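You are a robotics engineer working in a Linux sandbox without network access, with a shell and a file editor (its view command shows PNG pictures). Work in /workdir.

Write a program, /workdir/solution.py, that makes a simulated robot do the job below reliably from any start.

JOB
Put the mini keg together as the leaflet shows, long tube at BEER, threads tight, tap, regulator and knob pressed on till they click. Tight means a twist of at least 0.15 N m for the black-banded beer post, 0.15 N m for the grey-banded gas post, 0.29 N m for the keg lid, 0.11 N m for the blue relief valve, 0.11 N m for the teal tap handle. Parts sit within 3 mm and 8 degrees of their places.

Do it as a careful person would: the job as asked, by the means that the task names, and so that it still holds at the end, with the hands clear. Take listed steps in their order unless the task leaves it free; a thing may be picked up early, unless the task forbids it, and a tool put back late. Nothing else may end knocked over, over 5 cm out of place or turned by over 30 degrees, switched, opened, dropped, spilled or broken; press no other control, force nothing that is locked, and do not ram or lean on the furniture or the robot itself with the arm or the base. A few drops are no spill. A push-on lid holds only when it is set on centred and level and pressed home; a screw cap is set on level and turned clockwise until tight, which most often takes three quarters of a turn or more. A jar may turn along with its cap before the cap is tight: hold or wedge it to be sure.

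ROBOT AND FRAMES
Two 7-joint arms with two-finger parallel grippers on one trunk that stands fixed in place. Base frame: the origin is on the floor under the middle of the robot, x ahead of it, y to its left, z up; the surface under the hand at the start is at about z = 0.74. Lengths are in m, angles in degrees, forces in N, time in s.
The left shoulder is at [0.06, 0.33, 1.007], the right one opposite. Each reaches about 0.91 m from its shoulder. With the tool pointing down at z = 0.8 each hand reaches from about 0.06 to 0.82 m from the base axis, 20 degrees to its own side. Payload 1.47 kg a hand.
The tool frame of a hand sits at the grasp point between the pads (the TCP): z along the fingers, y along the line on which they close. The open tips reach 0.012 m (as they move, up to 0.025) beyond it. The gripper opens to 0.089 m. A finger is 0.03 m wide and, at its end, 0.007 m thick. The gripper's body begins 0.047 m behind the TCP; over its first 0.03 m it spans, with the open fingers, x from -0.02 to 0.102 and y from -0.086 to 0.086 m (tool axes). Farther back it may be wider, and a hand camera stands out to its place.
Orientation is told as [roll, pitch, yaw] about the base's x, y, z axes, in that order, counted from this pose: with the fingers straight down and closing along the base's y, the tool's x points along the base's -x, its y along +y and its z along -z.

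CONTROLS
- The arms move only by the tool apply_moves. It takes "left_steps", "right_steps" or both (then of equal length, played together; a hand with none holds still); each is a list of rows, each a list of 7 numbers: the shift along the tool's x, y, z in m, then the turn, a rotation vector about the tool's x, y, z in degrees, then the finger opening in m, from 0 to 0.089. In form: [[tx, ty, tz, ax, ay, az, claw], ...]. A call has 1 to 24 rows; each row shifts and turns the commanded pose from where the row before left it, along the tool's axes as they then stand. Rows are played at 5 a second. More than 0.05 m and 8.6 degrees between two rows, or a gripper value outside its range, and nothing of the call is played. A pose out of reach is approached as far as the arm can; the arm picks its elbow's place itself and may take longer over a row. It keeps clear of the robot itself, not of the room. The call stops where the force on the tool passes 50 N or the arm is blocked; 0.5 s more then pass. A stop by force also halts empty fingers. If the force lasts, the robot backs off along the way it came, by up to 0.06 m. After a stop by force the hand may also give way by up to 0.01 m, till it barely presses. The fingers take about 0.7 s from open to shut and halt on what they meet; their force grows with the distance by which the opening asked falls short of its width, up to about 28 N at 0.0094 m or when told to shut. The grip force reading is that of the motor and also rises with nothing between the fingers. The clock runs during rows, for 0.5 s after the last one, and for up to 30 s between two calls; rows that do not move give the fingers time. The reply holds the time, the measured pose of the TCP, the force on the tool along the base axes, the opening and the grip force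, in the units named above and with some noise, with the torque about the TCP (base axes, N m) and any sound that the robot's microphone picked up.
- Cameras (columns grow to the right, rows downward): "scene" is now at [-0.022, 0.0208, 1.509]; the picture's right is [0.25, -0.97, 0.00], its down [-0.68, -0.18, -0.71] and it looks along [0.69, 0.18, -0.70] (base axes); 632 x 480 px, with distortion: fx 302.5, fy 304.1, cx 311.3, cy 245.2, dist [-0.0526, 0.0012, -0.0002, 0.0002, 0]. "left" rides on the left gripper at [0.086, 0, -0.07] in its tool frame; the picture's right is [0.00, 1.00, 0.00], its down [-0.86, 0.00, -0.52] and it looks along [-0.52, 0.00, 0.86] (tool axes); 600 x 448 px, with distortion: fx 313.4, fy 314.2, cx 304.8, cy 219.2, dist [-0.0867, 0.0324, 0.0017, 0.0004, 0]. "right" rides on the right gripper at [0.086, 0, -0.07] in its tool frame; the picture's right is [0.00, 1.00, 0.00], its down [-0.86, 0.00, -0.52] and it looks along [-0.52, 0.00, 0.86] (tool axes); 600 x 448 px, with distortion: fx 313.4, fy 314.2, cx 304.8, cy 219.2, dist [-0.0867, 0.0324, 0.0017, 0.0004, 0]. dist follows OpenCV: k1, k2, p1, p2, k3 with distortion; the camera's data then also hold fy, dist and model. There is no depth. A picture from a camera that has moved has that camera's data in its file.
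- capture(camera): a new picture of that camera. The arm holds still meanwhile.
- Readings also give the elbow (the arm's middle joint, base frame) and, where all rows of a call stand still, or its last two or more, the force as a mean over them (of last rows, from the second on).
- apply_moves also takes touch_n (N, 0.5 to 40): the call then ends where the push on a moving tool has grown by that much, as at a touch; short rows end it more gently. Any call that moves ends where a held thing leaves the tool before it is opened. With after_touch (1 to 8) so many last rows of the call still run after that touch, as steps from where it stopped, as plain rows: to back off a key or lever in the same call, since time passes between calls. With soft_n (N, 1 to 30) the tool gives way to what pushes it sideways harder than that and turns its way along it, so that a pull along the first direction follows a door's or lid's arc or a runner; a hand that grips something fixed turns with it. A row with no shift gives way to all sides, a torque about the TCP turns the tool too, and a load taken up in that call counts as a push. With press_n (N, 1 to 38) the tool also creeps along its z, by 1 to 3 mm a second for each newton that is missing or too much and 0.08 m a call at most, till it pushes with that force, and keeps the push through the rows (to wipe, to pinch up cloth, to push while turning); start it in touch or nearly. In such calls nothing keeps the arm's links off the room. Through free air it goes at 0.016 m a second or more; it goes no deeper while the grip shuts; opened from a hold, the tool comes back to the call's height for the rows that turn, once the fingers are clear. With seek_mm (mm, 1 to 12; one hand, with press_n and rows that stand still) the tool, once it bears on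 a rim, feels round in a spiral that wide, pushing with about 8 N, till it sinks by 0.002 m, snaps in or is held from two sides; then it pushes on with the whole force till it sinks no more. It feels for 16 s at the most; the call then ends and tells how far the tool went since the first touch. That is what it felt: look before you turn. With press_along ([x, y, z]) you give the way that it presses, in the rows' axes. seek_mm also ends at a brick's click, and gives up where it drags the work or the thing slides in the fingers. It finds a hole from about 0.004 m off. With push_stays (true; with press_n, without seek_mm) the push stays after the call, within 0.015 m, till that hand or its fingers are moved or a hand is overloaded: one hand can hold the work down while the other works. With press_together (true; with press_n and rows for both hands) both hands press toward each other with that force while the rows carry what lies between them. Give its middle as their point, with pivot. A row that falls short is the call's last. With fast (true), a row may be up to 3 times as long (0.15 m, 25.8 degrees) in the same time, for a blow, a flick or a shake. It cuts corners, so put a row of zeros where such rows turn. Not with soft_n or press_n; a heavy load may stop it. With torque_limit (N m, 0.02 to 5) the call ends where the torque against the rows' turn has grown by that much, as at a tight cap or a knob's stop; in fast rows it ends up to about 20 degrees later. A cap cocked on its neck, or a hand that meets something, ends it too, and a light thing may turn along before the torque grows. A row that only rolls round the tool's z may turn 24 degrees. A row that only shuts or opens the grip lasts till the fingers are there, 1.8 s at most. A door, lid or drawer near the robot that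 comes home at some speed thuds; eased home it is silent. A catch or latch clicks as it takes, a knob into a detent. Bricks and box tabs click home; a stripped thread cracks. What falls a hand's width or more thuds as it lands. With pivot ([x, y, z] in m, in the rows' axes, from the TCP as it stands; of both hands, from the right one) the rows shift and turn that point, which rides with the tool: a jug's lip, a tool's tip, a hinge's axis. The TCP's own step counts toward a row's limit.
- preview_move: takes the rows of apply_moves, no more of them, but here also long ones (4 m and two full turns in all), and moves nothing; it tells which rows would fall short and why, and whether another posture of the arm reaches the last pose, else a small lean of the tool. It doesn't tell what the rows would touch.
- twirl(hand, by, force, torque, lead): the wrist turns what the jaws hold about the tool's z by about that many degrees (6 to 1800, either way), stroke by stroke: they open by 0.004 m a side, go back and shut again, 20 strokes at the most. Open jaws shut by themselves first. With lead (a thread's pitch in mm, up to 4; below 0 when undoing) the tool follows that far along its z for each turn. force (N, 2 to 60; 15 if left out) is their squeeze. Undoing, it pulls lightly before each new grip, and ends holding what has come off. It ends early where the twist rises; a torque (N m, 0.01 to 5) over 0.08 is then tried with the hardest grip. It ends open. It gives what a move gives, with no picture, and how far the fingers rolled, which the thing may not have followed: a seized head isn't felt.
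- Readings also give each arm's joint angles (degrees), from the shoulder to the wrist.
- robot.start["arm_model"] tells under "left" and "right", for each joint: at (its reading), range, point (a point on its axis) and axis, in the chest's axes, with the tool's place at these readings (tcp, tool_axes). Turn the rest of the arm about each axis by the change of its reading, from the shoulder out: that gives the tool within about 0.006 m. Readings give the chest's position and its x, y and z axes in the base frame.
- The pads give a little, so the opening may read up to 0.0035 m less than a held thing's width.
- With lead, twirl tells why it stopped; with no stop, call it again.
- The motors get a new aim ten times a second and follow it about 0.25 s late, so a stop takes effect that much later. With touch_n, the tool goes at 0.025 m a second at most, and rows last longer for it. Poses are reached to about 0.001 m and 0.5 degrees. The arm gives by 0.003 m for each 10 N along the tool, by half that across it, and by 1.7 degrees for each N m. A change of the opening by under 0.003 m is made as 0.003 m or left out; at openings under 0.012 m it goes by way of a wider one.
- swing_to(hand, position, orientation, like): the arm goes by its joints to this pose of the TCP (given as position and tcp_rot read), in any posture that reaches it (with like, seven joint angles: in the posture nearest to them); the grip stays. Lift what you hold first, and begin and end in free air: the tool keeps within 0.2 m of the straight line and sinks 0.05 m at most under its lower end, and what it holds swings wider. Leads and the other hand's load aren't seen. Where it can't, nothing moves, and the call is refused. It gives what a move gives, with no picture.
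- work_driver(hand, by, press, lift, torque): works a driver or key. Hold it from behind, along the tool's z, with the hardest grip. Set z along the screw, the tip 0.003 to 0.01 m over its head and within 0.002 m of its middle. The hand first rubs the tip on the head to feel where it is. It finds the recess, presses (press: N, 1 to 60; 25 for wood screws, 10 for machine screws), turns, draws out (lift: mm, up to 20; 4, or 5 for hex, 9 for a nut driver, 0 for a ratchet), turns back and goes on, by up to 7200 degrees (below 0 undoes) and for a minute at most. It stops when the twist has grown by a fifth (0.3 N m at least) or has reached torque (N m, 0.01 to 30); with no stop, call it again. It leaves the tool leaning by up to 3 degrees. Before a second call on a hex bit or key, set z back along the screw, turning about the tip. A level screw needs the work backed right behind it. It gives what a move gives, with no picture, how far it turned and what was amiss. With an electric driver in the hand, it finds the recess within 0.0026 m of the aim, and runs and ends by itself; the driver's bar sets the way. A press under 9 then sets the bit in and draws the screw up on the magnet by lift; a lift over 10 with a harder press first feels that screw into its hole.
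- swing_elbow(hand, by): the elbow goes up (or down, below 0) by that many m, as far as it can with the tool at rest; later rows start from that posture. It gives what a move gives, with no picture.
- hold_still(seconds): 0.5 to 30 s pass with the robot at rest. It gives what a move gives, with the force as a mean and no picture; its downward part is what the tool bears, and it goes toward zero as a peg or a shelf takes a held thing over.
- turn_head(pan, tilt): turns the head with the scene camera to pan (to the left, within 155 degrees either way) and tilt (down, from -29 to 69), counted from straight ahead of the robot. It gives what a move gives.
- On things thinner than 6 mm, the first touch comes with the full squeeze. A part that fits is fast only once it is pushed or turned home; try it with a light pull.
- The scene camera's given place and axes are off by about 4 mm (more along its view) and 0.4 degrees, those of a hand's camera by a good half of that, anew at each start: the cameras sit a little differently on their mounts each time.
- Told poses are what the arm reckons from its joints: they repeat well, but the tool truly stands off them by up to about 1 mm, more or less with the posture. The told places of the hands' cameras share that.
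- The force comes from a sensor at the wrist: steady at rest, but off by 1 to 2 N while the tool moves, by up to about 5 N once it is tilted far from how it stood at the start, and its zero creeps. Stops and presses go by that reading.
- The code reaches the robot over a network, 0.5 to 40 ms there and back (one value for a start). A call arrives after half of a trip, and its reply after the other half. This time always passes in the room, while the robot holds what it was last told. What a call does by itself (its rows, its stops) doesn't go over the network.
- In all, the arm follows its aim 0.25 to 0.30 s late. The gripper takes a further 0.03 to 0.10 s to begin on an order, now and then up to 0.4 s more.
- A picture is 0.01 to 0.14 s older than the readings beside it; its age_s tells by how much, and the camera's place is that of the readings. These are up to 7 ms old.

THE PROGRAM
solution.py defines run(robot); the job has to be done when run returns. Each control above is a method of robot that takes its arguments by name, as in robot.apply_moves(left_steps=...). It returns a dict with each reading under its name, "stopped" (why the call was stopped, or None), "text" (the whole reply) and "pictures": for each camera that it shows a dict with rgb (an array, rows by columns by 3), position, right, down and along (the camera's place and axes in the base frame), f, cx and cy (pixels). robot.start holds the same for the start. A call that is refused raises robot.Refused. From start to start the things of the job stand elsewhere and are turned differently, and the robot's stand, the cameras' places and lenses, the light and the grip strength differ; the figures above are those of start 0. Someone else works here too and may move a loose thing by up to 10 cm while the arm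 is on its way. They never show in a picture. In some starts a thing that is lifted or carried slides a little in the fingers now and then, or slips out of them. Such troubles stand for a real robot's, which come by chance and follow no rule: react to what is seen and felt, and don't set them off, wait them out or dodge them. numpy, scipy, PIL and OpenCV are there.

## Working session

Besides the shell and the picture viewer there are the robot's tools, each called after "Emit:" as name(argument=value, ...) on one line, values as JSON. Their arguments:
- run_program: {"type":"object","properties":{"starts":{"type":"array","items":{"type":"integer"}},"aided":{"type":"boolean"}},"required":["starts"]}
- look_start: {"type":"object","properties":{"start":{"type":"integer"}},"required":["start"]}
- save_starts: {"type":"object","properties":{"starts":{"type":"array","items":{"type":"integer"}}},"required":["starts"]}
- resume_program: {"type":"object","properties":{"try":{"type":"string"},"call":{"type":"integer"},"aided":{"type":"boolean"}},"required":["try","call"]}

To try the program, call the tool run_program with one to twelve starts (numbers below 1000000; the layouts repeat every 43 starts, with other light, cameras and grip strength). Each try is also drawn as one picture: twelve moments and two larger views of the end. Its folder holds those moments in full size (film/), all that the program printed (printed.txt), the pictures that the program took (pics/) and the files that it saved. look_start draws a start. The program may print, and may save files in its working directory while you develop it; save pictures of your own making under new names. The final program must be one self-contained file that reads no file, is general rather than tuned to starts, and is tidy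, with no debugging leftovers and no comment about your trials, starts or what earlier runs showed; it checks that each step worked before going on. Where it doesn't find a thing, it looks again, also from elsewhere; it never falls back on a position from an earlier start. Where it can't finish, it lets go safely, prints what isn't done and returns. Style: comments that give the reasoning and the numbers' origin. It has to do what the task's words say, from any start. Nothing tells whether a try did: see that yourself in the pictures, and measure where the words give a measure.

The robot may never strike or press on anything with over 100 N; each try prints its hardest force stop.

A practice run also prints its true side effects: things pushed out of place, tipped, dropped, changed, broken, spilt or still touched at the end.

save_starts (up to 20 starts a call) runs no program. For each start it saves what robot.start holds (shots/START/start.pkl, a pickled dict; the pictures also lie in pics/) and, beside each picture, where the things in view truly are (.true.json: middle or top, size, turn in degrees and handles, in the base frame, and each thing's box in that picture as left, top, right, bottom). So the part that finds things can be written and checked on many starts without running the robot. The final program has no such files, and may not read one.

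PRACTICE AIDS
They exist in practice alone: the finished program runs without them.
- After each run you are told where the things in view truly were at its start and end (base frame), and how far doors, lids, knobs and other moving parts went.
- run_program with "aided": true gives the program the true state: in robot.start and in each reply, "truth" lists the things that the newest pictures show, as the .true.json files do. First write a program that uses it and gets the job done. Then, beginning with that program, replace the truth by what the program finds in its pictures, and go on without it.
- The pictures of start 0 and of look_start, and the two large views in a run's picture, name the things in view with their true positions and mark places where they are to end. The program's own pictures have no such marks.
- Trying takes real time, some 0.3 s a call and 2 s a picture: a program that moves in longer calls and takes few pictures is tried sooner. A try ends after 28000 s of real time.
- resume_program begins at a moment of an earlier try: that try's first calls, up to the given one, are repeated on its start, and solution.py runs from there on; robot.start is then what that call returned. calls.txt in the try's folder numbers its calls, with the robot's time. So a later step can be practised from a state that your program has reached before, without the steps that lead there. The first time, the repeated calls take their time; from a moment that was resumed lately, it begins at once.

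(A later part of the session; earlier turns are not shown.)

```bash
cd /workdir; cat src/c_view.py src/d_fit.py
```

```text
# ---------------------------------------------------------------------------------------------- pictures

WOOD = np.array([0.22, -0.5])


class View:
    """One picture, freed of its distortion, with maps of edge direction and of paint."""

    def __init__(self, picture, mount=np.zeros(6), hand=None, cast=np.zeros(2)):
        self.hand = hand  # position and axes of the tool that bears the camera
        self.cast = cast  # the tint of bare metal, as this camera sees it in this light
        self.focal = np.array([picture["f"], picture.get("fy", picture["f"])])
        self.centre = np.array([picture["cx"], picture["cy"]])
        # A hand camera's told place is up to 3 mm at odds with the told TCP, by which the arm is steered.
        position, axes = (hand[0] + hand[1] @ CAMERA, hand[1] @ CAMERA_AXES) if hand else (
            np.array(picture["position"], float), np.column_stack([picture["right"], picture["down"], picture["along"]]))
        left, _, right = np.linalg.svd(axes)
        self.told = position, left @ right
        self.remount(mount)
        lens = np.array([[self.focal[0], 0, self.centre[0]], [0, self.focal[1], self.centre[1]], [0, 0, 1]])
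        size = picture["rgb"].shape[1::-1]
        maps = cv2.initUndistortRectifyMap(lens, np.array(picture.get("dist", np.zeros(5))), None, lens, size, cv2.CV_32F)
        self.rgb = cv2.remap(picture["rgb"], *maps, cv2.INTER_CUBIC, borderMode=cv2.BORDER_REPLICATE).astype(np.float32)
        self.open = np.ones(self.rgb.shape[:2], np.float32)
        self.edges = {False: self.edge_map(1.0), True: self.edge_map(0.0)}
        logs = np.log(cv2.GaussianBlur(self.rgb, (0, 0), 0.7).clip(0) + 4)
        self.light, self.tint = logs.max(2), logs[..., ::2] - logs[..., 1:2]  # red and blue over green

    def remount(self, mount):
        """Applies the mount's error: a shift and a turn in the camera's own axes."""
        position, axes = self.told
        self.position = position + axes @ mount[:3]
        self.axes = axes @ Rotation.from_rotvec(mount[3:]).as_matrix()

    def edge_map(self, blur):
        """Edge direction as a doubled-angle vector whose length saturates with the relative contrast."""
        smooth = cv2.GaussianBlur(self.rgb, (0, 0), 0.7)
        local = cv2.GaussianBlur(self.rgb.mean(2), (0, 0), 3)[..., None] + 12
        gx, gy = (cv2.Scharr(smooth, cv2.CV_32F, *d, scale=1 / 32) / local for d in ((1, 0), (0, 1)))
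        tensor = np.dstack([(gx * gx - gy * gy).sum(2), 2 * (gx * gy).sum(2), (gx * gx + gy * gy).sum(2)])
        if blur:
            tensor = cv2.GaussianBlur(tensor, (0, 0), blur)
        power = tensor[..., 2:] + 1e-9
        return tensor[..., :2] / (np.sqrt(power) * (np.sqrt(power) + 0.12) if not blur else power + 0.08 ** 2)

    @cached_property
    def detail(self):
        """The light without its slow changes."""
        return self.light - cv2.GaussianBlur(self.light, (0, 0), 6)

    @cached_property
    def paints(self):
        """How much each pixel looks like each of PAINTS. The wood's tint lies at about WOOD from that of
        bare metal, less where it shines; so its tint, like the light, is taken from the surroundings."""
        def surroundings(image, scale):
            small = cv2.resize(image * scale, None, fx=0.25, fy=0.25).clip(0, 255).astype(np.uint8)
            return cv2.resize(cv2.medianBlur(small, 25), image.shape[::-1]) / np.float32(scale)

        def ramp(value, low, high):
            return np.clip((value - low) / (high - low), 0, 1)

        light, (red, blue) = self.light - surroundings(self.light, 45), np.moveaxis(self.tint - self.cast, 2, 0).astype(np.float32)
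        woody = (red * WOOD[0] + blue * WOOD[1]) / (WOOD @ WOOD)
        wood = np.maximum(surroundings(woody, 100), 0.6)
        plain = ramp(woody / wood, 0.7, 0.35) * ramp(blue, 0.55, 0.35) * ramp(abs(red), 0.3, 0.18)
        dark, pale = ramp(light, -0.45, -1.0), plain * ramp(light, -1.1, -0.7)
        return np.stack([plain * ramp(light, -1.8, -1.3), dark, np.maximum(plain, ramp(light, -0.2, -0.6) * ramp(red, 0.35, 0.25)),
                         pale, np.maximum(pale, dark), plain * ramp(light, -0.2, 0.15),
                         ramp(red, 0.55, 0.75), ramp(blue, 0.3, 0.55) * ramp(red, -0.15, -0.4),
                         ramp(red, -0.3, -0.6) * ramp(abs(blue - 0.1), 0.45, 0.25),
                         ramp(woody - wood, 0.5, 1.2) * ramp(light, -0.25, 0.05) * ramp(red, 0.42, 0.3)]).astype(np.float32)

    def hide(self, points):
        """Leaves the outline of these points out of all matching."""
        cv2.fillConvexPoly(self.open, cv2.convexHull(self.project(points).clip(-5e3, 5e3).astype(np.int32)), 0)

    def project(self, points):
        local = (points - self.position) @ self.axes
        return local[..., :2] / np.maximum(local[..., 2:], 1e-3) * self.focal + self.centre

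    def ray(self, pixels):
        flat = (pixels - self.centre) / self.focal
        return np.concatenate([flat, np.ones_like(flat[..., :1])], -1) @ self.axes.T

    @staticmethod
    def sample(image, pixels):
        return cv2.remap(image, pixels.astype(np.float32), None, cv2.INTER_LINEAR)

    def frames(self, shape, feet, axes, fine):
        """Groups poses by the angle under which they are seen; yields their indices, frames and template."""
        sight = self.position - feet - axes * shape.height / 2
        distance = np.linalg.norm(sight, axis=1)
        along = (sight * axes).sum(1)
        toward = unit(sight - axes * along[:, None] + 1e-9)
        frames = np.stack([toward, np.cross(axes, toward), axes], 1)
        angle = np.degrees(np.arccos(np.clip(along / distance, -1, 1)))
        # A fine search is local, so one template serves it and the score has no jumps.
        angle = np.full(len(feet), np.round(np.median(angle) / 2) * 2) if fine else np.round(angle / 8) * 8
        reach = round(float(np.median(distance)), 2) if fine else 0.3
        for value in np.unique(angle):
            group = np.flatnonzero(angle == value)
            for chunk in np.array_split(group, len(group) // 4000 + 1):
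                yield chunk, frames[chunk], shape.template(value, reach, fine)

    def follows(self, points, tangents, fine, hidden_too=False):
        """For each set of points on lines: how well the picture's edges follow them (-1 to 1), and the share in view."""
        pixels = self.project(points)
        run = self.project(points + tangents) - pixels
        length = np.linalg.norm(run, axis=-1) + 1e-6
        shown = length if hidden_too else self.sample(self.open, pixels) * length
        edge = self.sample(self.edges[fine], pixels)
        agree = edge[..., 0] * (run[..., 1] ** 2 - run[..., 0] ** 2) - 2 * edge[..., 1] * run[..., 0] * run[..., 1]
        return (agree / length ** 2 * shown).sum(1) / (shown.sum(1) + 1e-6), shown.sum(1) / length.sum(1)

    def match(self, shape, feet, axes, fine=False):
        """The same for the outline of a shape in each of many poses."""
        fit, seen = np.zeros(len(feet)), np.zeros(len(feet))
        for index, frames, (points, tangents, *_) in self.frames(shape, feet, np.broadcast_to(axes, feet.shape), fine):
            fit[index], seen[index] = self.follows(feet[index, None] + points @ frames, tangents @ frames, fine)
        return fit, seen

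    def colour(self, shape, feet, axes):
        """For each pose, the share of the surface that has the right paint. Polished steel mirrors
        the wood from its sides, so it counts only where it faces up."""
        share = np.zeros(len(feet))
        height, width = self.open.shape
        for index, frames, (_, _, points, normals, paints) in self.frames(shape, feet, np.broadcast_to(axes, feet.shape), False):
            pixels = np.round(self.project(feet[index, None] + points @ frames)).astype(int)
            column, row = pixels[..., 0].clip(0, width - 1), pixels[..., 1].clip(0, height - 1)
            weight = np.where((paints == 0) & (frames[:, :, 2] @ normals.T < 0.7), 0, self.open[row, column])
            weight *= (column == pixels[..., 0]) & (row == pixels[..., 1])
            share[index] = (self.paints[paints, row, column] * weight).sum(1) / (weight.sum(1) + 0.3)
        return share


# ---------------------------------------------------------------------------------------------- finding things

def search(score, start, stages):
    """Grid searches, each round the best of the one before. A stage tells whether it uses the fine
    edges, then a span and a step for each parameter. Returns the best parameters and their score."""
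    for fine, *ranges in stages:
        grid = start + mesh(*[around(*pair) for pair in ranges])
        values = score(grid, fine)
        start = grid[values.argmax()]
    return start, values.max()


def flat_stages(span, *still):
    """Stages for a search in x and y down to 0.1 mm; a pixel is about 0.5 mm at close range."""
    return [(fine, (reach, step), (reach, step), *still)
            for fine, reach, step in ((False, span, 0.7 * MM), (True, 1.2 * MM, 0.3 * MM), (True, 0.3 * MM, 0.1 * MM))]


def locate(view, shape, foot, span, axis=UP):
    """The shape's place near that foot, at the same height, and how well it fits there."""
    def score(feet, fine):
        fit, seen = view.match(shape, feet, axis, fine)
        return fit * np.minimum(seen / 0.6, 1)
    return search(score, foot, flat_stages(span, (0, 1)))


def finger_tip(views):
    """The pixel at which the tip of the shut fingers shows, the same in all pictures of one hand."""
    points = SHUT_TIP + np.vstack([mesh([0], [-6.2, 6.2], np.arange(-13, 0, 2)), mesh([0], [-5.5, -4, -2.5, 2.5, 4, 5.5], [0])]) * MM
    tangents = np.array([[0, 0, 2]] * 14 + [[0, 2, 0]] * 6) * MM

    def score(shifts, fine):
        return sum(view.follows(view.hand[0] + (points + shifts[:, None]) @ view.hand[1].T, tangents @ view.hand[1].T, fine, True)[0]
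                   for view in views)
    shift, _ = search(score, np.zeros(3), [(False, (0, 1), (0.007, 0.3 * MM), (0.011, 0.5 * MM)),
                                           (True, (0, 1), (0.5 * MM, 0.05 * MM), (MM, 0.1 * MM))])
    return views[0].project(views[0].hand[0] + views[0].hand[1] @ (SHUT_TIP + shift))


class Keg:
    """Where the keg stands (x, y and the way its back faces) and what is on it so far."""
    # Points over its two labels, which are 36 by 20 mm. Nothing ever covers both, so it is followed by them.
    LABELS = np.vstack([mesh(around(0.011, 1.1 * MM), around(0.019, 1.2 * MM), [0]) + [-0.04, side * 0.055, 0] for side in (-1, 1)])

    def __init__(self):
        self.place = np.zeros(3)
        self.lettering = None  # how the labels look
        self.tops = {BEER: (PORT, DECK), MIDDLE: (NECK, DECK), GAS: (PORT, DECK)}  # shape and its foot's height

    def site(self, site, z, places=None):
        places = self.place if places is None else places
        return places * [1, 1, 0] + site * level(places[..., 2] + 90) + z * UP

    def columns(self):
        middle, back, left = self.site(MIDDLE, 0), level(self.place[2]), level(self.place[2] + 90)
        yield [*middle[:2], *middle[:2], 0.102, DECK]
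        rim = middle + 0.0995 * level(np.arange(0, 361, 20.0))
        yield from ([*a[:2], *b[:2], 0.003, 0.908] for a, b in zip(rim, rim[1:]))
        yield [*(middle + 0.09 * back + 0.045 * left)[:2], *(middle + 0.09 * back - 0.045 * left)[:2], 0.014, 0.947]
        for site, (shape, z) in self.tops.items():
            yield [*self.site(site, 0)[:2], *self.site(site, 0)[:2], shape.radius, z + shape.height]

    def hides(self, eye, points):
        """Whether the lines of sight to these points run through the barrel."""
        middle, sight = self.site(MIDDLE, 0), eye - points
        below_top = np.clip((DECK - points[:, 2]) / sight[:, 2], 0, 1)
        nearest = ((middle - points) * sight)[:, :2].sum(1) / ((sight[:, :2] ** 2).sum(1) + 1e-9)
        return (apart(points + sight * np.clip(nearest, 0, below_top)[:, None], middle) < 0.102) & (below_top > 0)

    def add(self, step):
        if step.kind != "gasket":
            self.tops[step.site] = (FLANGE, DECK) if "tube" in step.kind else (SHAPES[step.kind], step.home)

    def score(self, views, places, fine, features):
        total, weight = 0.0, 0.5
        for view in views:
            for site, (shape, z) in features:
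                fit, seen = view.match(shape, self.site(site, z, places), UP, fine)
                total, weight = total + fit * seen, weight + seen
        return total / weight

    def spot(self, view):
        """Finds the barrel anywhere on the table in front of the robot, in the head's picture."""
        def score(feet, fine):
            fit, seen = view.match(BARREL, feet, UP, fine)
            return fit * seen
        foot, fit = search(score, np.array([0.6, 0, TABLE]),
                           [(False, (0.27, 0.003), (0.4, 0.003), (0, 1)), (True, (0.003, MM), (0.003, MM), (0, 1))])
        self.place[:2] = foot[:2]
        return fit

    def fit(self, views, span, turn, features=None):
        """The place that suits what is on top of the keg best, within that span and turn, and its score."""
        return search(lambda places, fine: self.score(views, places, fine, features or self.tops.items()), self.place,
                      [(False, (span, 1.5 * MM), (span, 1.5 * MM), (turn, 1.5)),
                       (True, (1.2 * MM, 0.4 * MM), (1.2 * MM, 0.4 * MM), (min(turn, 1), 0.5))])

    def labels(self, view, places, every=1):
        """What the picture shows where the labels would be for each place, and how much of it is in view."""
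        pixels = view.project(self.site(MIDDLE, DECK, places)[:, None] + self.LABELS[::every] @ level_frames(places[:, 2]))
        return view.sample(view.detail, pixels), view.sample(view.open, pixels)

    def learn(self, views):
        looks, shown = np.moveaxis([self.labels(view, self.place[None]) for view in views], 1, 0)
        self.lettering = ((looks * shown).sum(0) / (shown.sum(0) + 0.1))[0]

    def follow(self, view, span, turn):
        """Finds the keg again within that span and turn, by the correlation of its labels with how they
        looked at first. That is about 0.9 at the right place, and under 0.5 anywhere else. Tells whether it was seen."""
        def score(places, fine):
            scores, every = [], 1 if fine else 5
            for chunk in np.array_split(places, len(places) // 2000 + 1):
                (look, shown), known = self.labels(view, chunk, every), self.lettering[::every]
                power = np.maximum(shown @ known ** 2, 0.3 * known @ known) * ((shown * look ** 2).sum(1) + 1e-6)
                scores.append((shown * look) @ known / np.sqrt(power))
            return np.concatenate(scores)
        place, fit = search(score, self.place, [(False, (span, 1.5 * MM), (span, 1.5 * MM), (turn, 1.5))] + [
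            (True, (3 * step * MM, step * MM), (3 * step * MM, step * MM), (min(turn, 3 * step), step)) for step in (0.45, 0.12)])
        self.seen = fit
        if fit > 0.6:
            self.place = place
        return fit > 0.6

    def cast(self, views):
        """The tint of the bare plate before and behind the neck."""
        points = self.site(MIDDLE, DECK) + 0.05 * level(self.place[2] + np.append(around(45, 5), 180 + around(20, 5)))
        pixels = [view.project(points)[None] for view in views]
        return np.median(np.vstack([view.sample(view.tint, at)[view.sample(view.open, at) > 0.9] for view, at in zip(views, pixels)]), 0)

    def calibrate(self, views, tip):
        """Fits the keg's place together with the error of the camera's mount, which views from three
        sides and the pixel of the shut fingers' tip tell apart. The mount is off by some 3 mm and
        0.005 rad; the finger tip is good to half a pixel, the keg, through the arm's own errors, to one."""
        unknowns = np.append(np.zeros(6), self.place)
        for span in (0.009, 0.002):
            sightings = []
            for view in views:
                for site, (shape, z) in self.tops.items():
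                    foot, fit = locate(view, shape, self.site(site, z), span)
                    if fit > 0.25:
                        sightings.append((view, site, z + shape.height, view.project(foot + UP * shape.height)))

            def misfit(x):
                for view in views:
                    view.remount(x[:6])
                pixels = [view.project(self.site(site, z, x[6:])) - pixel for view, site, z, pixel in sightings]
                fingers = views[0].project(views[0].hand[0] + views[0].hand[1] @ SHUT_TIP) - tip
                return np.concatenate([np.ravel(pixels), fingers / 0.5, x[:3] / 0.003, x[3:6] / 0.005])

            if len(sightings) < 6:
                raise Mishap("the keg's openings were not seen")
            unknowns = least_squares(misfit, unknowns, x_scale=[MM] * 8 + [0.1], loss="soft_l1", f_scale=2).x
            misfit(unknowns)
            self.place = unknowns[6:]
        return unknowns[:6]


class Leaflet:
    """The leaflet, 0.42 wide, leans back by 30 degrees on a riser 0.1 high; parts can stand close to it.
    Its place is the middle of the riser's front edge and the way its back faces."""
    LINES = np.array([[[0, -0.22, 0.828], [0, 0.22, 0.828]], [[0.007, -0.21, 0.84], [0.007, 0.21, 0.84]],
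                      [[0.007, -0.21, 0.84], [0.16, -0.21, 1.105]], [[0.007, 0.21, 0.84], [0.16, 0.21, 1.105]],
                      [[0.16, -0.21, 1.105], [0.16, 0.21, 1.105]]])

    def __init__(self):
        self.place = np.array([2.0, 0, 0])

    def fit(self, views, start, span, turn):
        run = (self.LINES[:, 1] - self.LINES[:, 0]) / 20
        points = (self.LINES[:, :1] + run[:, None] * np.arange(0.5, 20)[:, None]).reshape(-1, 3)

        def score(places, fine):
            frames = level_frames(places[:, 2])
            world, tangents = (places * [1, 1, 0])[:, None] + points @ frames, np.repeat(run, 20, 0) @ frames
            fits = np.array([view.follows(world, tangents, fine) for view in views])
            return fits.prod(1).sum(0) / (fits[:, 1].sum(0) + 0.3)
        self.place, fit = search(score, start, [(False, (span, span / 16), (span, span / 16), (turn, turn / 8)),
                                                (True, (span / 16, span / 64), (span / 16, span / 64), (1, 0.5))])
        return fit

    def clearance(self, points):
        offset = points - self.place * [1, 1, 0]
        back, aside, z = offset @ level(self.place[2]), offset @ level(self.place[2] + 90), points[..., 2]
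        face = np.maximum(np.maximum(-back, z - 1.105), (z - 0.84) * 0.5 - back * 0.866)
        return np.maximum(face, abs(aside) - 0.22).min(1)


def likeness(views, keg, kind, feet, axes=UP, noses=None):
    """How much the pictures look as if that part stood there: edge fit times paint, averaged over the
    views that show the place. About 0.5 for the right part, under 0.25 for bare wood."""
    shape, axes = SHAPES[kind], np.broadcast_to(axes, feet.shape)

    def measure(view, near):
        fit, seen = view.match(shape, feet[near], axes[near])
        fit *= np.minimum(seen / 0.6, 1)
        fit *= view.colour(shape, feet[near], axes[near])
        if noses is None:
            return fit
        nose, out, height = NOSES[kind]
        roots = (feet + axes * height + noses * out)[near]
        more, shown = view.match(nose, roots, noses[near])
        return fit * (0.7 + 1.2 * more * shown * (0.3 + 0.7 * view.colour(nose, roots, noses[near])))
    return averaged(views, keg, feet + 0.8 * shape.height * axes, measure)


def averaged(views, keg, points, measure):
    """The mean of a measure over the views that show each point. The measure takes a view and the points' indices."""
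    total, count = np.zeros(len(points)), np.full(len(points), 0.3)
    for view in views:
        pixels = view.project(points)
        near = np.flatnonzero(((pixels > 4) & (pixels < np.subtract(view.open.shape[::-1], 5))).all(1))
        near = near[(view.open[tuple(pixels[near].T[::-1].astype(int))] > 0) & ~keg.hides(view.position, points[near])]
        if len(near):
            total[near] += measure(view, near)
            count[near] += 1
    return total / count


def occupied(views, keg, spots):
    """The spots over which, at the height of a lying part, most views show something else than wood."""
    points = spots + 0.009 * UP

    def painted(view, near):
        return cv2.dilate(view.paints.max(0), np.ones((5, 5)))[tuple(view.project(points[near]).T[::-1].astype(int))]
    return spots[averaged(views, keg, points, painted) > 0.5]


def sightings(views, keg, kind, spots, lean):
    """The likeliest places among the spots for a part that leans that far, each with its score."""
    shape = SHAPES[kind]
    headings = np.arange(0, 360, np.degrees(0.008 / shape.height)) if lean % 180 else [0]
    places = np.column_stack([np.repeat(spots, len(headings), 0), np.tile(headings, len(spots))])
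    feet, axes, _ = resting(kind, places, lean)
    paint = averaged(views, keg, feet + 0.8 * shape.height * axes, lambda view, near: view.colour(shape, feet[near], axes[near]))
    places, found = places[paint > 0.25], []
    if not len(places):
        return found
    scores = likeness(views, keg, kind, *resting(kind, places, lean)[:2])
    places = (places[np.argsort(-scores)[:400], None] + mesh([-MM, MM], [-MM, MM], [0], [0])).reshape(-1, 4)
    scores = likeness(views, keg, kind, *resting(kind, places, lean)[:2])
    while len(found) < 4 and scores.max() > 0.05:
        place = places[scores.argmax()]
        scores[(apart(places, place) < 0.015) & (abs(wrap(places[:, 3] - place[3])) < 90)] = 0
        found.append(refit(views, keg, Piece.at(kind, place, lean), 0.002))
    return found


def pallor(views, keg, post):
    """How much of a post's band looks pale. The grey one is as dark as the black one on its shaded side, but over
    all sides it gives 0.25 or more from afar and 0.65 from close by, where the black one stays under 0.2."""
    def measure(view, _):
        foot, _ = locate(view, POST, post.foot, 1.4 * MM, post.axis)
        _, frames, _ = next(view.frames(POST, foot[None], post.axis[None], True))
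        band = np.vstack([0.011 * level(around(100, 10)) + z * UP for z in (0.021, 0.024)])
        return view.sample(view.paints[PAINTS.index("pale")], view.project(foot + band @ frames[0])[None]).mean()
    return averaged(views, keg, post.middle[None], measure)[0]


def share_out(found, kinds):
    """Gives each kind one of the sighted things, so that the scores' sum is highest. Returns scores and parts."""
    things, scores, pieces = [], np.zeros((len(kinds), len(found))), {}
    for score, piece in sorted(found, key=lambda pair: -pair[0]):
        core = piece.foot + piece.axis * np.linspace(0, piece.shape.height, 9)[:, None]
        same = [index for index, other in enumerate(things) if clearance(core[None], other.columns())[0] < piece.shape.radius / 2]
        things += [] if same else [piece]
        thing = same[0] if same else len(things) - 1
        for row in np.flatnonzero(np.array(kinds) == piece.kind):
            if (row, thing) not in pieces:
                scores[row, thing], pieces[row, thing] = score, piece
    return [(scores[pair], pieces[pair]) for pair in zip(*linear_sum_assignment(-scores)) if pair in pieces]


def part_on(view, keg, step):
    """The part as it stands on its place, or None. It has to show in outline and paint, and better than what it covers."""
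    below, height = keg.tops[step.site]
    shape, home = (FLANGE, DECK) if "tube" in step.kind else (SHAPES[step.kind], step.home)
    offsets = mesh(around(1.5 * MM, 0.5 * MM), around(1.5 * MM, 0.5 * MM), np.arange(0, 0.012, MM))
    feet = keg.site(step.site, home) + offsets
    fits = view.match(shape, feet, UP, True)[0] - 10 * offsets[:, 2] - 30 * apart(offsets, np.zeros(3))
    foot = feet[fits.argmax()]
    covered = locate(view, below, keg.site(step.site, height), MM)[1] if below.radius < shape.radius + 1.5 * MM else 0
    keg.seen = (fits.max(), view.colour(shape, foot[None], UP)[0], covered)
    if fits.max() * view.colour(shape, foot[None], UP)[0] < 0.1 or fits.max() < covered:
        return None
    return Piece(step.kind, foot + (step.home - home) * UP)


def gasket_on(view, keg, step):
    """The gasket round the neck, or None. Where it hangs, its high side covers the neck's rim; it is then
    given as it would lie level on that rim, with its axis leaning away from that side."""
    out, red = level(np.arange(0, 360, 5.0)), view.paints[PAINTS.index("red")]
    flat, rim = (view.sample(red, view.project(keg.site(MIDDLE, z) + radius * out)[None])[0]
                 for radius, z in ((0.0265, step.home + 0.006), (0.021, step.entry)))
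    keg.seen = (flat.mean(), rim.mean())
    if rim.mean() < 0.06:
        return Piece(step.kind, keg.site(MIDDLE, step.home)) if flat.mean() > 0.5 else None
    high = unit(rim @ out)
    return Piece(step.kind, keg.site(MIDDLE, step.entry) - 0.004 * high, unit(UP - 0.4 * high))


def in_hand(view, hold):
    """The held part as the picture shows it, in the tool frame. The pads keep it in their middle, but it can tip
    between them, and a tube, which hangs by its thin flange, can lean either way. The picture tells how far the part
    is off across the line of sight. The first millimetre of that is the grip's own error; more means that it slid down."""
    (position, axes), held = view.hand, hold.piece
    along, height = unit(np.cross(held.axis, [0, 1, 0])), hold.lowest + 0.005
    hangs = "tube" in held.kind
    across = along if hangs else unit(np.cross([0, 1, 0], held.middle - CAMERA))

    def posed(x):
        axis = Rotation.from_rotvec(np.outer(x[:, 1], [0, 1, 0]) + np.outer(x[:, 2], along), degrees=True).apply(held.axis)
        return held.foot + np.outer(x[:, 0], across) + (held.axis - axis) * height, axis

    def score(x, fine):
        feet, axis = posed(x)
        feet = position + feet @ axes.T
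        fit, seen = view.match(held.shape, feet, axis @ axes.T, fine)
        if hangs:  # a tube's end is little of its outline, but it alone tells the lean toward the camera
            out = level(np.linspace(-60, 60, 7)) @ [unit(along * along[0]), [0, 1, 0], [0, 0, 0]] @ axes.T
            fit += 0.3 * view.follows(feet[:, None] + 3.8 * MM * out, np.cross(axes @ held.axis, out) * MM, fine)[0]
        return fit * np.minimum(seen / 0.6, 1) - 0.02 * (abs(x[:, 0]) / 0.002 + np.hypot(x[:, 1], x[:, 2]) / 2)
    coarse = [(0.003, 0.5 * MM), (8, 0.4), (8, 0.4)] if hangs else [(0.006, 0.5 * MM), (12, 1.5), (0, 1)]
    best, fit = search(score, np.zeros(3), [(False, *coarse), (True, *[(min(span, step), step / 3) for span, step in coarse])])
    (foot,), (axis,) = posed(best[None])
    if not hangs:
        sideways, downward = along @ across, -held.axis @ across
        slide = max(best[0] - sideways * MM, 0) * max(downward, 0) / (downward ** 2 + 0.05)
        foot += along * (best[0] - slide * downward) * sideways / (sideways ** 2 + 0.1) - held.axis * slide - across * best[0]
    view.fit = fit
    return Piece(held.kind, foot, axis, held.nose) if fit > 0.2 else held


def refit(views, keg, piece, span, turn=180):
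    """Fits a part's place within that span and turn. Returns its score and the part."""
    def score(places, fine, nosed=True):
        feet, axes, noses = resting(piece.kind, places, piece.lean)
        return likeness(views, keg, piece.kind, feet, axes, noses if nosed else None)

    def stage(reach, step, *heading):
        return False, (reach, step), (reach, step), (0, 1), heading
    if piece.lying:
        place, fit = search(score, piece.place, [stage(span, MM, min(turn, 15), 3), stage(MM, 0.5 * MM, 2, 1)])
    else:
        place, fit = search(lambda places, fine: score(places, fine, False), piece.place, [stage(span, 0.7 * MM, 0, 1)])
        if piece.nose is not None:
            place, fit = search(score, place, [stage(MM, MM, turn, 4), stage(0, 1, 3, 1)])
    return fit, Piece.at(piece.kind, place, piece.lean)
```

```bash
cd /workdir; cat src/e_arm.py src/f_plan.py
```

```text
# ---------------------------------------------------------------------------------------------- the arms

class Arm:
    """One arm with its camera."""

    def __init__(self, robot, side):
        self.robot, self.side, self.sign = robot, side, 1 if side == "left" else -1
        self.shoulder = np.array([0.06, 0.33 * self.sign, 1.007])
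        self.home = np.array([0.34, 0.58 * self.sign, 1.1, 30.0 * self.sign, 0])  # out of the way
        self.reply = robot.start
        self.aim = self.position, self.axes  # the commanded pose, which the rows build on
        self.claw = min(self.gap, 0.089)
        self.mount, self.cast = np.zeros(6), np.zeros(2)  # how its camera sits and tints
        self.held = None  # the part in the fingers, in the tool frame
        self.parked = False
        self.clicked = False
        self.misses = np.zeros((0, 5))  # poses that it did not get to

    def reading(self, name):
        return np.array(self.reply[f"{self.side}_{name}"], float)

    @property
    def gap(self):
        return float(self.reading("finger_gap"))

    @property
    def position(self):
        return self.reading("position")

    @property
    def axes(self):
        return Rotation.from_euler("xyz", self.reading("tcp_rot"), degrees=True).as_matrix() * [-1, 1, -1]

    @property
    def pose(self):
        """The commanded pose. Its heading is not wrapped: it counts the turns of the last joint."""
        position, axes = self.aim
        rough = self.azimuth(position) + self.sign * self.reading("joint angles")[6]
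        heading = rough + wrap(bearing(axes[:, 1]) + 90 - rough)
        return np.array([*position, heading, np.degrees(np.arctan2(axes[2, 0], -axes[2, 2]))])

    @property
    def load(self):
        """The held part in the base frame."""
        return self.held.moved(self.axes, self.position)

    def azimuth(self, points):
        return bearing(points[..., :3] - self.shoulder)

    def stretch(self, poses):
        """How far shoulder and wrist are apart. The wrist lies 0.247 behind the TCP and 0.076 beside the tool's axis."""
        fingers = axes_of(poses)[..., 2]
        span = poses[..., :3] - 0.247 * fingers - self.shoulder
        along = (span * fingers).sum(-1)
        return np.hypot(np.linalg.norm(span - along[..., None] * fingers, axis=-1) - 0.076, along)

    def wrist(self, poses):
        """The bend of the wrist and the turn of the last joint with the elbow up. Upper arm and forearm are
        0.298 and 0.351 long, and the forearm's axis dips by 12.7 degrees more than its line."""
        axes = axes_of(poses)
        fingers, forearm = axes[..., 2], poses[..., :3] - self.shoulder
        for _ in range(4):
            outward = unit(forearm - fingers * (forearm * fingers).sum(-1, keepdims=True))
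            span = poses[..., :3] - 0.247 * fingers - 0.076 * outward - self.shoulder
            length = np.linalg.norm(span, axis=-1)
            corner = np.arccos(np.clip((length ** 2 + 0.351 ** 2 - 0.298 ** 2) / (2 * 0.351 * length), -1, 1))
            forearm = tool_axes(bearing(span), 90 - 12.7 + np.degrees(np.arcsin(span[..., 2] / length) - corner))[..., 2]
        bend = np.degrees(np.arccos(np.clip((forearm * fingers).sum(-1), -1, 1)))
        return bend, np.degrees(np.arctan2((forearm * axes[..., 1]).sum(-1), (forearm * axes[..., 0]).sum(-1)))

    def supple(self, poses):
        """Whether the wrist gets to each pose with some room: the last joint has 175 degrees either way, and
        a wrist that comes out straight may bend on to the wrong side."""
        bend, turn = self.wrist(poses)
        return (bend > 14) & (abs(turn) < WRIST)

    def crossing(self, poses):
        """How far the wrist is over on the other side, or too close before the trunk; there the elbow folds over."""
        wrist = poses[..., :3] - 0.247 * axes_of(poses)[..., 2]
        across = -self.sign * wrist[..., 1]
        return np.maximum(across - 0.1, np.minimum(0.32 - wrist[..., 0], across + 0.25))

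    def within_reach(self, poses):
        """Draws poses that lie too far out toward the shoulder."""
        poses = poses.copy()
        for _ in range(8):
            excess = np.maximum(self.stretch(poses) - REACH, 0)
            poses[..., :3] -= level(self.azimuth(poses)) * excess[..., None]
        return poses

    def points(self, poses, gap, extra=()):
        """The hand, further points of the tool frame, and the underside of the forearm at each pose."""
        axes = axes_of(poses)
        hand = poses[:, None, :3] + np.vstack([hand_points(round(gap, 3)), *extra]) @ axes.transpose(0, 2, 1)
        fingers = axes[:, :, 2]
        back = self.shoulder - poses[:, :3] + 0.247 * fingers
        wrist = self.shoulder - back + 0.076 * unit(back - fingers * (back * fingers).sum(1, keepdims=True))
        # The forearm is 45 mm in radius; the elbow lies at least 60 mm over the middle of the line to the shoulder.
        spine = wrist[:, None] + (self.shoulder + 0.12 * UP - wrist)[:, None] * np.linspace(0, 0.5, 8)[:, None]
        across = unit(np.cross(back, UP))[:, None]
        return np.hstack([hand] + [spine + 0.045 * (across * np.sin(a) - UP * np.cos(a)) for a in (-1.4, -0.7, 0, 0.7, 1.4)])

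    def call(self, control, aim=None, free=False, **arguments):
        """The aim is reckoned from the rows, since under load the arm stands off it; a stop puts it where the
        tool is. In free air the arm rests within 0.5 mm of it, and it is drawn a third of the way to the reading."""
        try:
            self.reply = getattr(self.robot, control)(**arguments)
        except self.robot.Refused as refusal:
            raise Mishap(f"{control} was refused: {refusal}")
        self.aim, stopped = (self.position, self.axes), self.reply["stopped"]
        self.clicked |= any(sound in self.reply["text"].partition("heard:")[2] for sound in ("snap", "click"))
        if aim and not stopped:
            shift, turn = self.position - aim[0], Rotation.from_matrix(aim[1].T @ self.axes).as_rotvec()
            if not free:
                self.aim = aim
            elif np.linalg.norm(shift) < 0.002 and np.linalg.norm(turn) < 0.025:
                self.aim = aim[0] + shift / 3, aim[1] @ Rotation.from_rotvec(turn / 3).as_matrix()
        if self.held and "left the tool" in (stopped or ""):
            kind, self.held = self.held.kind, None
            raise Mishap(f"the {kind} slipped out")
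        return stopped

    def play(self, poses, claws=None, **options):
        """Goes through the poses; returns why it was stopped, or None."""
        return self.send([(pose[:3], axes_of(pose)) for pose in poses], claws, **options)

    def send(self, frames, claws=None, **options):
        self.parked = False
        claws = np.broadcast_to(self.claw if claws is None else claws, len(frames)).clip(0, 0.089)
        for first in range(0, len(frames), 24):
            rows, (position, axes) = [], self.aim
            for (there, turned), self.claw in zip(frames[first:first + 24], claws[first:]):
                turn = Rotation.from_matrix(axes.T @ turned).as_rotvec(degrees=True)
                rows.append(np.round([*axes.T @ (there - position), *turn, self.claw], 6).tolist())
                position, axes = there, turned
            stopped = self.call("apply_moves", (position, axes), **{f"{self.side}_steps": rows}, **options)
            if stopped:
                return stopped
        return None

    def stay(self, rows=2, claw=None, **options):
        """Rows that stand still: to work the fingers, to press, or to read a mean force."""
        return self.send([self.aim] * rows, claw, **options)

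    def line(self, goal, stride=0.03, turn=7.0, settle=0, **options):
        """Moves straight to the pose."""
        return self.play(between(self.pose, goal, stride, turn) + [goal] * settle, **options)

    def lower(self, depth, force, stride=0.002):
        """Goes straight down until it touches something with that force; tells whether it did."""
        return self.line(shifted(self.pose, -depth * UP), stride, touch_n=force) is not None

    def press(self, force, **options):
        """Presses straight down and lets up again."""
        self.stay(1 if options else 8, press_n=force, press_along=(self.axes.T @ -UP).tolist(), **options)
        # The arm gives by 0.3 mm a newton along the tool and by half that across it, so the aim lies beyond the reading.
        load = self.axes.T @ self.reading("contact_force")
        self.aim = self.position - self.axes @ (load * [0.15, 0.15, 0.3]) * MM, self.axes
        self.send([(self.position, self.axes)] * 2)
        if self.reading("contact_force")[2] > 6:
            self.line(shifted(self.pose, self.reading("contact_force")[2] * 0.3 * MM * UP), settle=1)

    def pull(self):
        """Tells by a light pull whether the part in the fingers is fast; if it is not, it ends lifted by 10 mm."""
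        down, height = self.pose, self.position[2]
        fast = self.line(shifted(down, 0.01 * UP), 1.25 * MM, touch_n=5) is not None and self.position[2] < height + 0.004
        if fast:
            self.line(np.append(at_height(down, min(height, self.position[2])), down[3:]))
        return fast

    def twist(self, point):
        """The torque on the hand about the upright through that point, against a clockwise turn."""
        return (self.reading("wrist_torque") + np.cross(self.position - point, self.reading("contact_force")))[2]

    def raise_elbow(self):
        """The elbow wanders as the arm works, which uses up the wrist's range; this takes it back up."""
        if abs(self.reading("joint angles")[2]) > 40:
            self.call("swing_elbow", hand=self.side, by=0.3)

    def untwist(self):
        """Where the arm has slipped into another posture, it goes up and swings back to the plain one, off to its side."""
        joints = self.reading("joint angles")
        if joints[5] < 0 or abs(joints[2]) > 100:
            self.line(self.within_reach(shifted(self.pose, (1.17 - self.position[2]) * UP)), free=True)
            rotation = Rotation.from_matrix(axes_of(self.home) * [-1, 1, -1]).as_euler("xyz", degrees=True)
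            self.call("swing_to", hand=self.side, position=[*self.home[:2], 1.17], orientation=rotation.tolist(),
                      like=[-42, -10, 0, 90, 0, 100, 0])

    def look(self):
        """A picture from the hand, with the fingers left out of all matching."""
        self.reply = {**self.reply, **self.robot.capture(camera=self.side)}
        view = View(self.reply["pictures"][self.side], self.mount, (self.position, self.axes), self.cast)
        for box in finger_boxes(self.gap):
            view.hide(self.position + corners(box + np.array([[-MM], [MM]])) @ self.axes.T)
        return view

    def viewpoint(self, target, heading, tilt, height):
        """A pose with the camera at that height over the target, which then shows above the finger tips."""
        axes = tool_axes(heading, tilt)
        sight = axes @ unit(np.array([-0.34, 0, 1]))
        return self.within_reach(np.array([*target + sight * height / sight[2] - axes @ CAMERA, heading, tilt], float))


def between(start, goal, stride, turn):
    """Poses in even steps from just after the start to the goal."""
    change = goal - start
    count = int(np.ceil(max(np.linalg.norm(change[:3]) / stride, np.hypot(*change[3:]) / turn, 1)))
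    return [start + change * share for share in np.arange(1, count + 1) / count]


def through(corners, stride, turn):
    """Poses along the corners, with a pause at each, so that it is not cut."""
    path = []
    for here, there in zip(corners, corners[1:]):
        if abs(there - here).max() > 0.002:
            path += between(here, there, stride, turn) + [there]
    return np.array(path + corners[-1:])


# ---------------------------------------------------------------------------------------------- planning

LEEWAY = 0.04  # how far from where it stood the keg may be slid: 5 cm would be out of place
Move = namedtuple("Move", "cost arm hold piece pick goal place")


class Room:
    """What stands on the table, and the choice of grips and poses among it."""

    def __init__(self, arms):
        self.arms = arms
        self.keg, self.leaflet = Keg(), Leaflet()
        self.loose = []  # the parts that are not on the keg yet
        self.fixtures = []
        self.stand = []
        self.keg_home = None

    def fence(self):
        """Keeps the hands away from the neighbouring kits and their cards, half a metre to each side of the keg."""
        self.keg_home = self.keg.site(MIDDLE, TABLE)
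        x, y = self.keg_home[:2]
        for side, card in ((-1, 0.53), (1, 0.61)):
            self.fixtures += [[x - 0.3, y + side * 0.68, x + 0.4, y + side * 0.68, 0.1, 0.95],
                              [x + 0.27, y + side * card, x + 0.27, y + side * 0.9, 0.1, 1.0]]

    def table(self):
        """Spots all over the free table, 4 mm apart. Its front edge is 0.24 before the keg."""
        spots = self.keg_home + mesh(np.arange(-0.232, 0.3, 0.004), around(0.52, 0.004), [0])
        return spots[(clearance(spots[:, None], [*self.keg.columns(), *self.fixtures]) > 0.003)
                     & (self.leaflet.clearance(spots[:, None]) > 0)]

    def likely(self, piece):
        """A weight for a sighting: less for a fallen part, and less toward the neighbouring kits and under the leaflet."""
        x, y, _ = piece.middle - self.keg_home
        fallen = 0.6 if piece.kind == "long tube" else 0.9  # any straight edge looks somewhat like that tube
        return (1 if abs(piece.lean) < 5 else fallen) * (1 if x < 0.255 and abs(y) < 0.445 else 0.4)

    def note_stand(self):
        """The stand shows by what is in it: the long tube at one end, a poppet at the other."""
        feet = np.array([piece.foot for piece in self.loose if TABLE + 0.005 < piece.foot[2] and piece.upright])
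        if len(feet) > 1 and not self.stand:
            spans = apart(feet[:, None], feet)
            a, b = feet[list(np.unravel_index(spans.argmax(), spans.shape))]
            if 0.08 < spans.max() < 0.16:
                reach = unit(at_height(b - a, 0)) * (0.152 - spans.max())
                self.stand = [[*(a - reach)[:2], *(b + reach)[:2], 0.034, STAND]]

    def clearance(self, points, without=None, keg=True):
        """For each set of points, the least distance to anything on the table but that part."""
        parts = [column for piece in self.loose if piece is not without for column in piece.columns()]
        columns = parts + (list(self.keg.columns()) if keg else []) + self.fixtures + self.stand
        return np.minimum(clearance(points, columns), self.leaflet.clearance(points))

    def costs(self, arm, poses, hold, rise, without=None):
        """How awkward each pose is for working on the held part there; infinite where it can't be done."""
        stretch = np.maximum(arm.stretch(poses), arm.stretch(shifted(poses, rise * UP)))
        missed = (abs(wrap(poses[:, None] - arm.misses)) < [0.03, 0.03, 0.12, 25, 8]).all(2).any(1)
        able = np.flatnonzero(arm.supple(poses) & (stretch <= REACH) & (arm.crossing(poses) < 0.09) & ~missed
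                              & (TILTS[0] < poses[:, 4]) & (poses[:, 4] < TILTS[1]))
        costs = np.full(len(poses), np.inf)
        if len(able):
            sight = CAMERA + (hold.piece.middle - CAMERA) * np.linspace(0, 0.6, 6)[:, None]
            points = arm.points(poses[able], hold.opening, [sight])
            room = np.where(points[..., 2].min(1) > TABLE, self.clearance(points, without), 0)
            bend, turn = arm.wrist(poses[able])
            costs[able] = (np.where(room > 0.5 * MM, 3 * (1 - room.clip(0, 0.02) / 0.02) ** 2, np.inf)
                           + (turn / 170) ** 4 + (30 - bend).clip(0) / 10 + 15 * (stretch[able] - 0.6).clip(0)
                           + 15 * (0.33 - stretch[able]).clip(0) + 15 * arm.crossing(poses[able]).clip(0))
        return costs

    def best_pose(self, arm, hold, goal, rise, without=None, prefer=None):
        """The cost of the hand's best pose for the held part being where the goal is, and that pose."""
        poses = hold.choices(goal)
        costs = self.costs(arm, poses, hold, rise, without)
        if prefer == "room to turn":  # a screw's first stroke follows at once, clockwise
            free = np.isfinite(costs) & (wrap(poses[:, 3] - arm.azimuth(poses)) > 15 - WRIST)
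            run = np.cumprod([np.roll(free, shift) for shift in range(24)], axis=0).sum(0)
            costs = costs + 2 * (1 - run / 24) ** 2
        elif prefer is not None:
            costs = costs + abs(wrap(poses[:, 3] - prefer)) / 300
        return costs.min(), poses[costs.argmin()]

    def handling(self, piece, grip, shift=None):
        """The cost, arm, hold and pose to work on something with a nearly upright hand. One that is
        to be shifted is taken with the fingers closing along the shift: so they keep it from tipping."""
        options = []
        for arm in self.arms:
            for hold in (Hold(piece.kind, tilt, grip) for tilt in (0, 5, 10, 20)):
                poses = hold.choices(piece) if shift is None else hold.poses(piece.foot, bearing(shift) + np.array([-90, 90]))
                costs = self.costs(arm, poses, hold, hold.rise)
                if shift is not None:
                    costs[arm.stretch(shifted(poses, shift + hold.rise * UP)) > REACH] = np.inf
                options.append((costs.min() + hold.tilt / 4 + 0.5 * arm.parked, arm, hold, poses[costs.argmin()]))
        return min(options, key=lambda option: option[0])

    def holds(self, piece):
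        """The ways to take the part, the plainest first, each with its cost."""
        kind, nosed = piece.kind, piece.nose is not None
        if piece.lying:  # standing it up takes a quarter turn of the hand, so it starts from far to one side
            for tilt in (0, -30, 60, -35, 65, 30, -25, 55):
                for way in (1, -1):
                    yield 1 + abs(tilt) / 60, Hold(kind, tilt, LYING[kind][1:], way * 90 if nosed else None, way * piece.lean)
        elif not piece.upright:
            for tilt in (60, -30):
                yield 2, Hold(kind, tilt, (GRIPS[kind][0], 2), lean=180)
        else:
            for tilt in (0, 5, -5, 10, -10, 15, 20, -20, 25, 30, -30, 35, 40, 45, 50, 55):
                for turn in (0, 180) if nosed else (None,) if kind != "gasket" or abs(tilt) <= 10 else ():
                    yield abs(tilt) / 15, Hold(kind, tilt, None, turn)
            # With the spout or gauge in the way of the fingers, the pin on top can be taken from any side.
            for tilt in (0, 10, -10, 20, 30, 40, 50) if nosed else ():
                for turn in np.arange(0, 360, 15.0):
                    yield 3 + abs(tilt) / 15, Hold(kind, tilt, PINS[kind], turn)

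    def goal(self, step, hold):
        """The part as it rests on its place; one that falls into it, as far down as the fingers can go with it."""
        height = step.rest if step.fixing else max(step.rest, step.entry + 1.5 * MM - hold.lowest)
        nose = level(self.keg.place[2] + 180) if step.kind in NOSES else None
        return Piece(step.kind, self.keg.site(step.site, height), UP, nose)

    def grips(self, piece):
        """The holds and arms that get at the part where it is, each with the least that a move with it costs."""
        for cost, hold in self.holds(piece):
            for arm in self.arms:
                picking, _ = self.best_pose(arm, hold, piece, hold.rise, piece)
                if np.isfinite(picking):
                    yield cost + picking + 0.3 * arm.parked, arm, hold

    def move(self, piece, grips, target):
        """The best of these grips to take the part to a target, which is its step or a stop on the table; None if none does."""
        best = None
        for cost, arm, hold in grips:
            if best and cost >= best.cost:
                continue
            goal, rise, prefer = target, 0.04, None
            if isinstance(target, Step):
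                goal, prefer = self.goal(target, hold), "room to turn" if target.fixing == "screw" else None
                rise = target.entry + 0.015 - goal.foot[2]
            placing, place = self.best_pose(arm, hold, goal, rise, piece, prefer)
            if cost + placing < (best.cost if best else np.inf):
                best = Move(cost + placing, arm, hold, piece, None, goal, place)
        return best and best._replace(pick=self.best_pose(best.arm, best.hold, piece, best.hold.rise, piece, best.place[3])[1])

    def free_spots(self, piece):
        """Places on the table's near half, roomiest first, where a part can be put down."""
        spots = self.keg_home + mesh(np.arange(-0.17, 0.03, 0.02), around(0.3, 0.02), [0])
        room = self.clearance(spots[:, None] + 0.015 * UP, piece) - 0.1 * abs(spots[:, 1])
        room[apart(spots, piece.foot) < 0.05 * piece.upright] = -1
        found = []
        while len(found) < 5 and room.max() > piece.shape.radius:
            found.append(spots[room.argmax()])
            room[apart(spots, found[-1]) < 0.08] = -1
        return found

    def stops(self, piece, upright):
        """The part as it could be put down on its way: upright, or lying so that an arm gets at it from the side of its top."""
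        for spot in self.free_spots(piece):
            if upright:
                for heading in np.arange(0, 360, 45.0) if piece.kind in NOSES else [0]:
                    yield Piece.at(piece.kind, np.append(spot, heading), 0)
            else:
                lean = piece.lean if piece.lying else LYING[piece.kind][0]
                for arm in self.arms:
                    for aside in (-70, 70):
                        yield Piece.at(piece.kind, np.append(spot, arm.azimuth(spot) + aside + 180 * (lean < 0)), lean)

    def plan(self, piece, step):
        """The next move for a part: onto the keg, or else to a stop from where that is easier. None if there is none."""
        grips = sorted(self.grips(piece), key=lambda grip: grip[0])
        best = self.move(piece, grips, step) if piece.upright or piece.kind in TOPPLERS else None
        if best and best.cost < 9:
            return best
        for upright in (True,) if piece.upright else (False,) if piece.kind in TOPPLERS else (True, False):
            firsts = filter(None, (self.move(piece, grips, stop) for stop in self.stops(piece, upright)))
            for first in sorted(firsts, key=lambda move: move.cost)[:12]:
                stop = first.goal
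                second = self.move(stop, self.grips(stop), step if upright or piece.kind in TOPPLERS else Piece.at(stop.kind, stop.place, 0))
                total = first.cost + 3 + (second.cost if second else 20)
                if total < (best.cost if best else np.inf) and (second or not piece.upright):
                    best = first._replace(cost=total)
                    if second and second.cost < 5:
                        break
            if best:
                return best
        return None

    def room_for(self, piece):
        """The slide of the keg, within its leeway and over free table, after which a hand gets at the
        part best; with the arm, hold and pose that take the keg by its neck or lid. None if none helps."""
        start, best, least = self.keg.place, None, np.inf
        neck, width = Piece("lid", self.keg.site(MIDDLE, DECK)), 2 * (NECK if self.keg.tops[MIDDLE][0] is NECK else SHAPES["lid"]).radius
        outline = self.keg.site(MIDDLE, TABLE + 0.005) + 0.102 * level(np.arange(0, 360, 5.0))
        gap = min(self.clearance(outline[None], keg=False)[0], 0.004)
        for way in level(np.arange(0, 360, 30.0)):
            shift = at_height(self.keg_home + LEEWAY * way - start, 0)
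            if np.linalg.norm(shift) > 0.008 and self.clearance(outline + shift * np.linspace(0.2, 1, 5)[:, None, None], keg=False).min() >= gap:
                cost, *handling = self.handling(neck, (width / MM, 8), shift)
                self.keg.place = start + shift
                cost = cost / 4 + min((grip[0] for grip in self.grips(piece)), default=np.inf)
                self.keg.place = start
                if cost < least:
                    best, least = (shift, *handling), cost
        return best

    def clearing(self, piece):
        """The move that takes a neighbour out of a part's way, or None."""
        loose = self.loose
        for other in sorted(loose, key=lambda other: apart(other.middle, piece.middle))[1:4]:
            self.loose = [one for one in loose if one is not other]
            helps, self.loose = any(self.grips(piece)), loose
            if helps and other.place[2] < TABLE + 0.005:
                grips = list(self.grips(other))
                moves = [move for move in (self.move(other, grips, stop) for stop in self.stops(other, other.upright)) if move]
                if moves:
                    return min(moves, key=lambda move: move.cost)
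        return None

    def swing(self, arm, hold, foot, through=None):
        """The widest range of headings, highest first, over which the hand can turn the part on its axis."""
        headings = arm.azimuth(foot) + around(160, 10)
        free = np.isfinite(self.costs(arm, hold.poses(foot, headings), hold, 0.01))
        edges = np.flatnonzero(np.diff([0, *free, 0])).reshape(-1, 2)
        ranges = [(headings[end - 1], headings[first]) for first, end in edges]
        if through is not None:
            ranges = [(high, low) for high, low in ranges if low - 10 <= through <= high + 10] or [(through, through)]
        return max(ranges, key=lambda pair: pair[0] - pair[1], default=(0, 0))

    def turner(self, kind, foot, arm=None, hold=None):
        """The arm and the hold that turn a part on the keg in the fewest strokes, the present ones if they are nearly as good."""
        def cost(pair):
            high, low = self.swing(*pair, foot)
            return 360 / max(high - low - 40, 1) + abs(pair[1].tilt) / 4 + 0.6 * (pair[1] is not hold) + 0.6 * (pair[0] is not arm)
        fresh = [(other, Hold(kind, tilt)) for other in self.arms for tilt in (0, 5, 10, 15)]
        return min(fresh + ([(arm, hold)] if hold else []), key=cost)
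```

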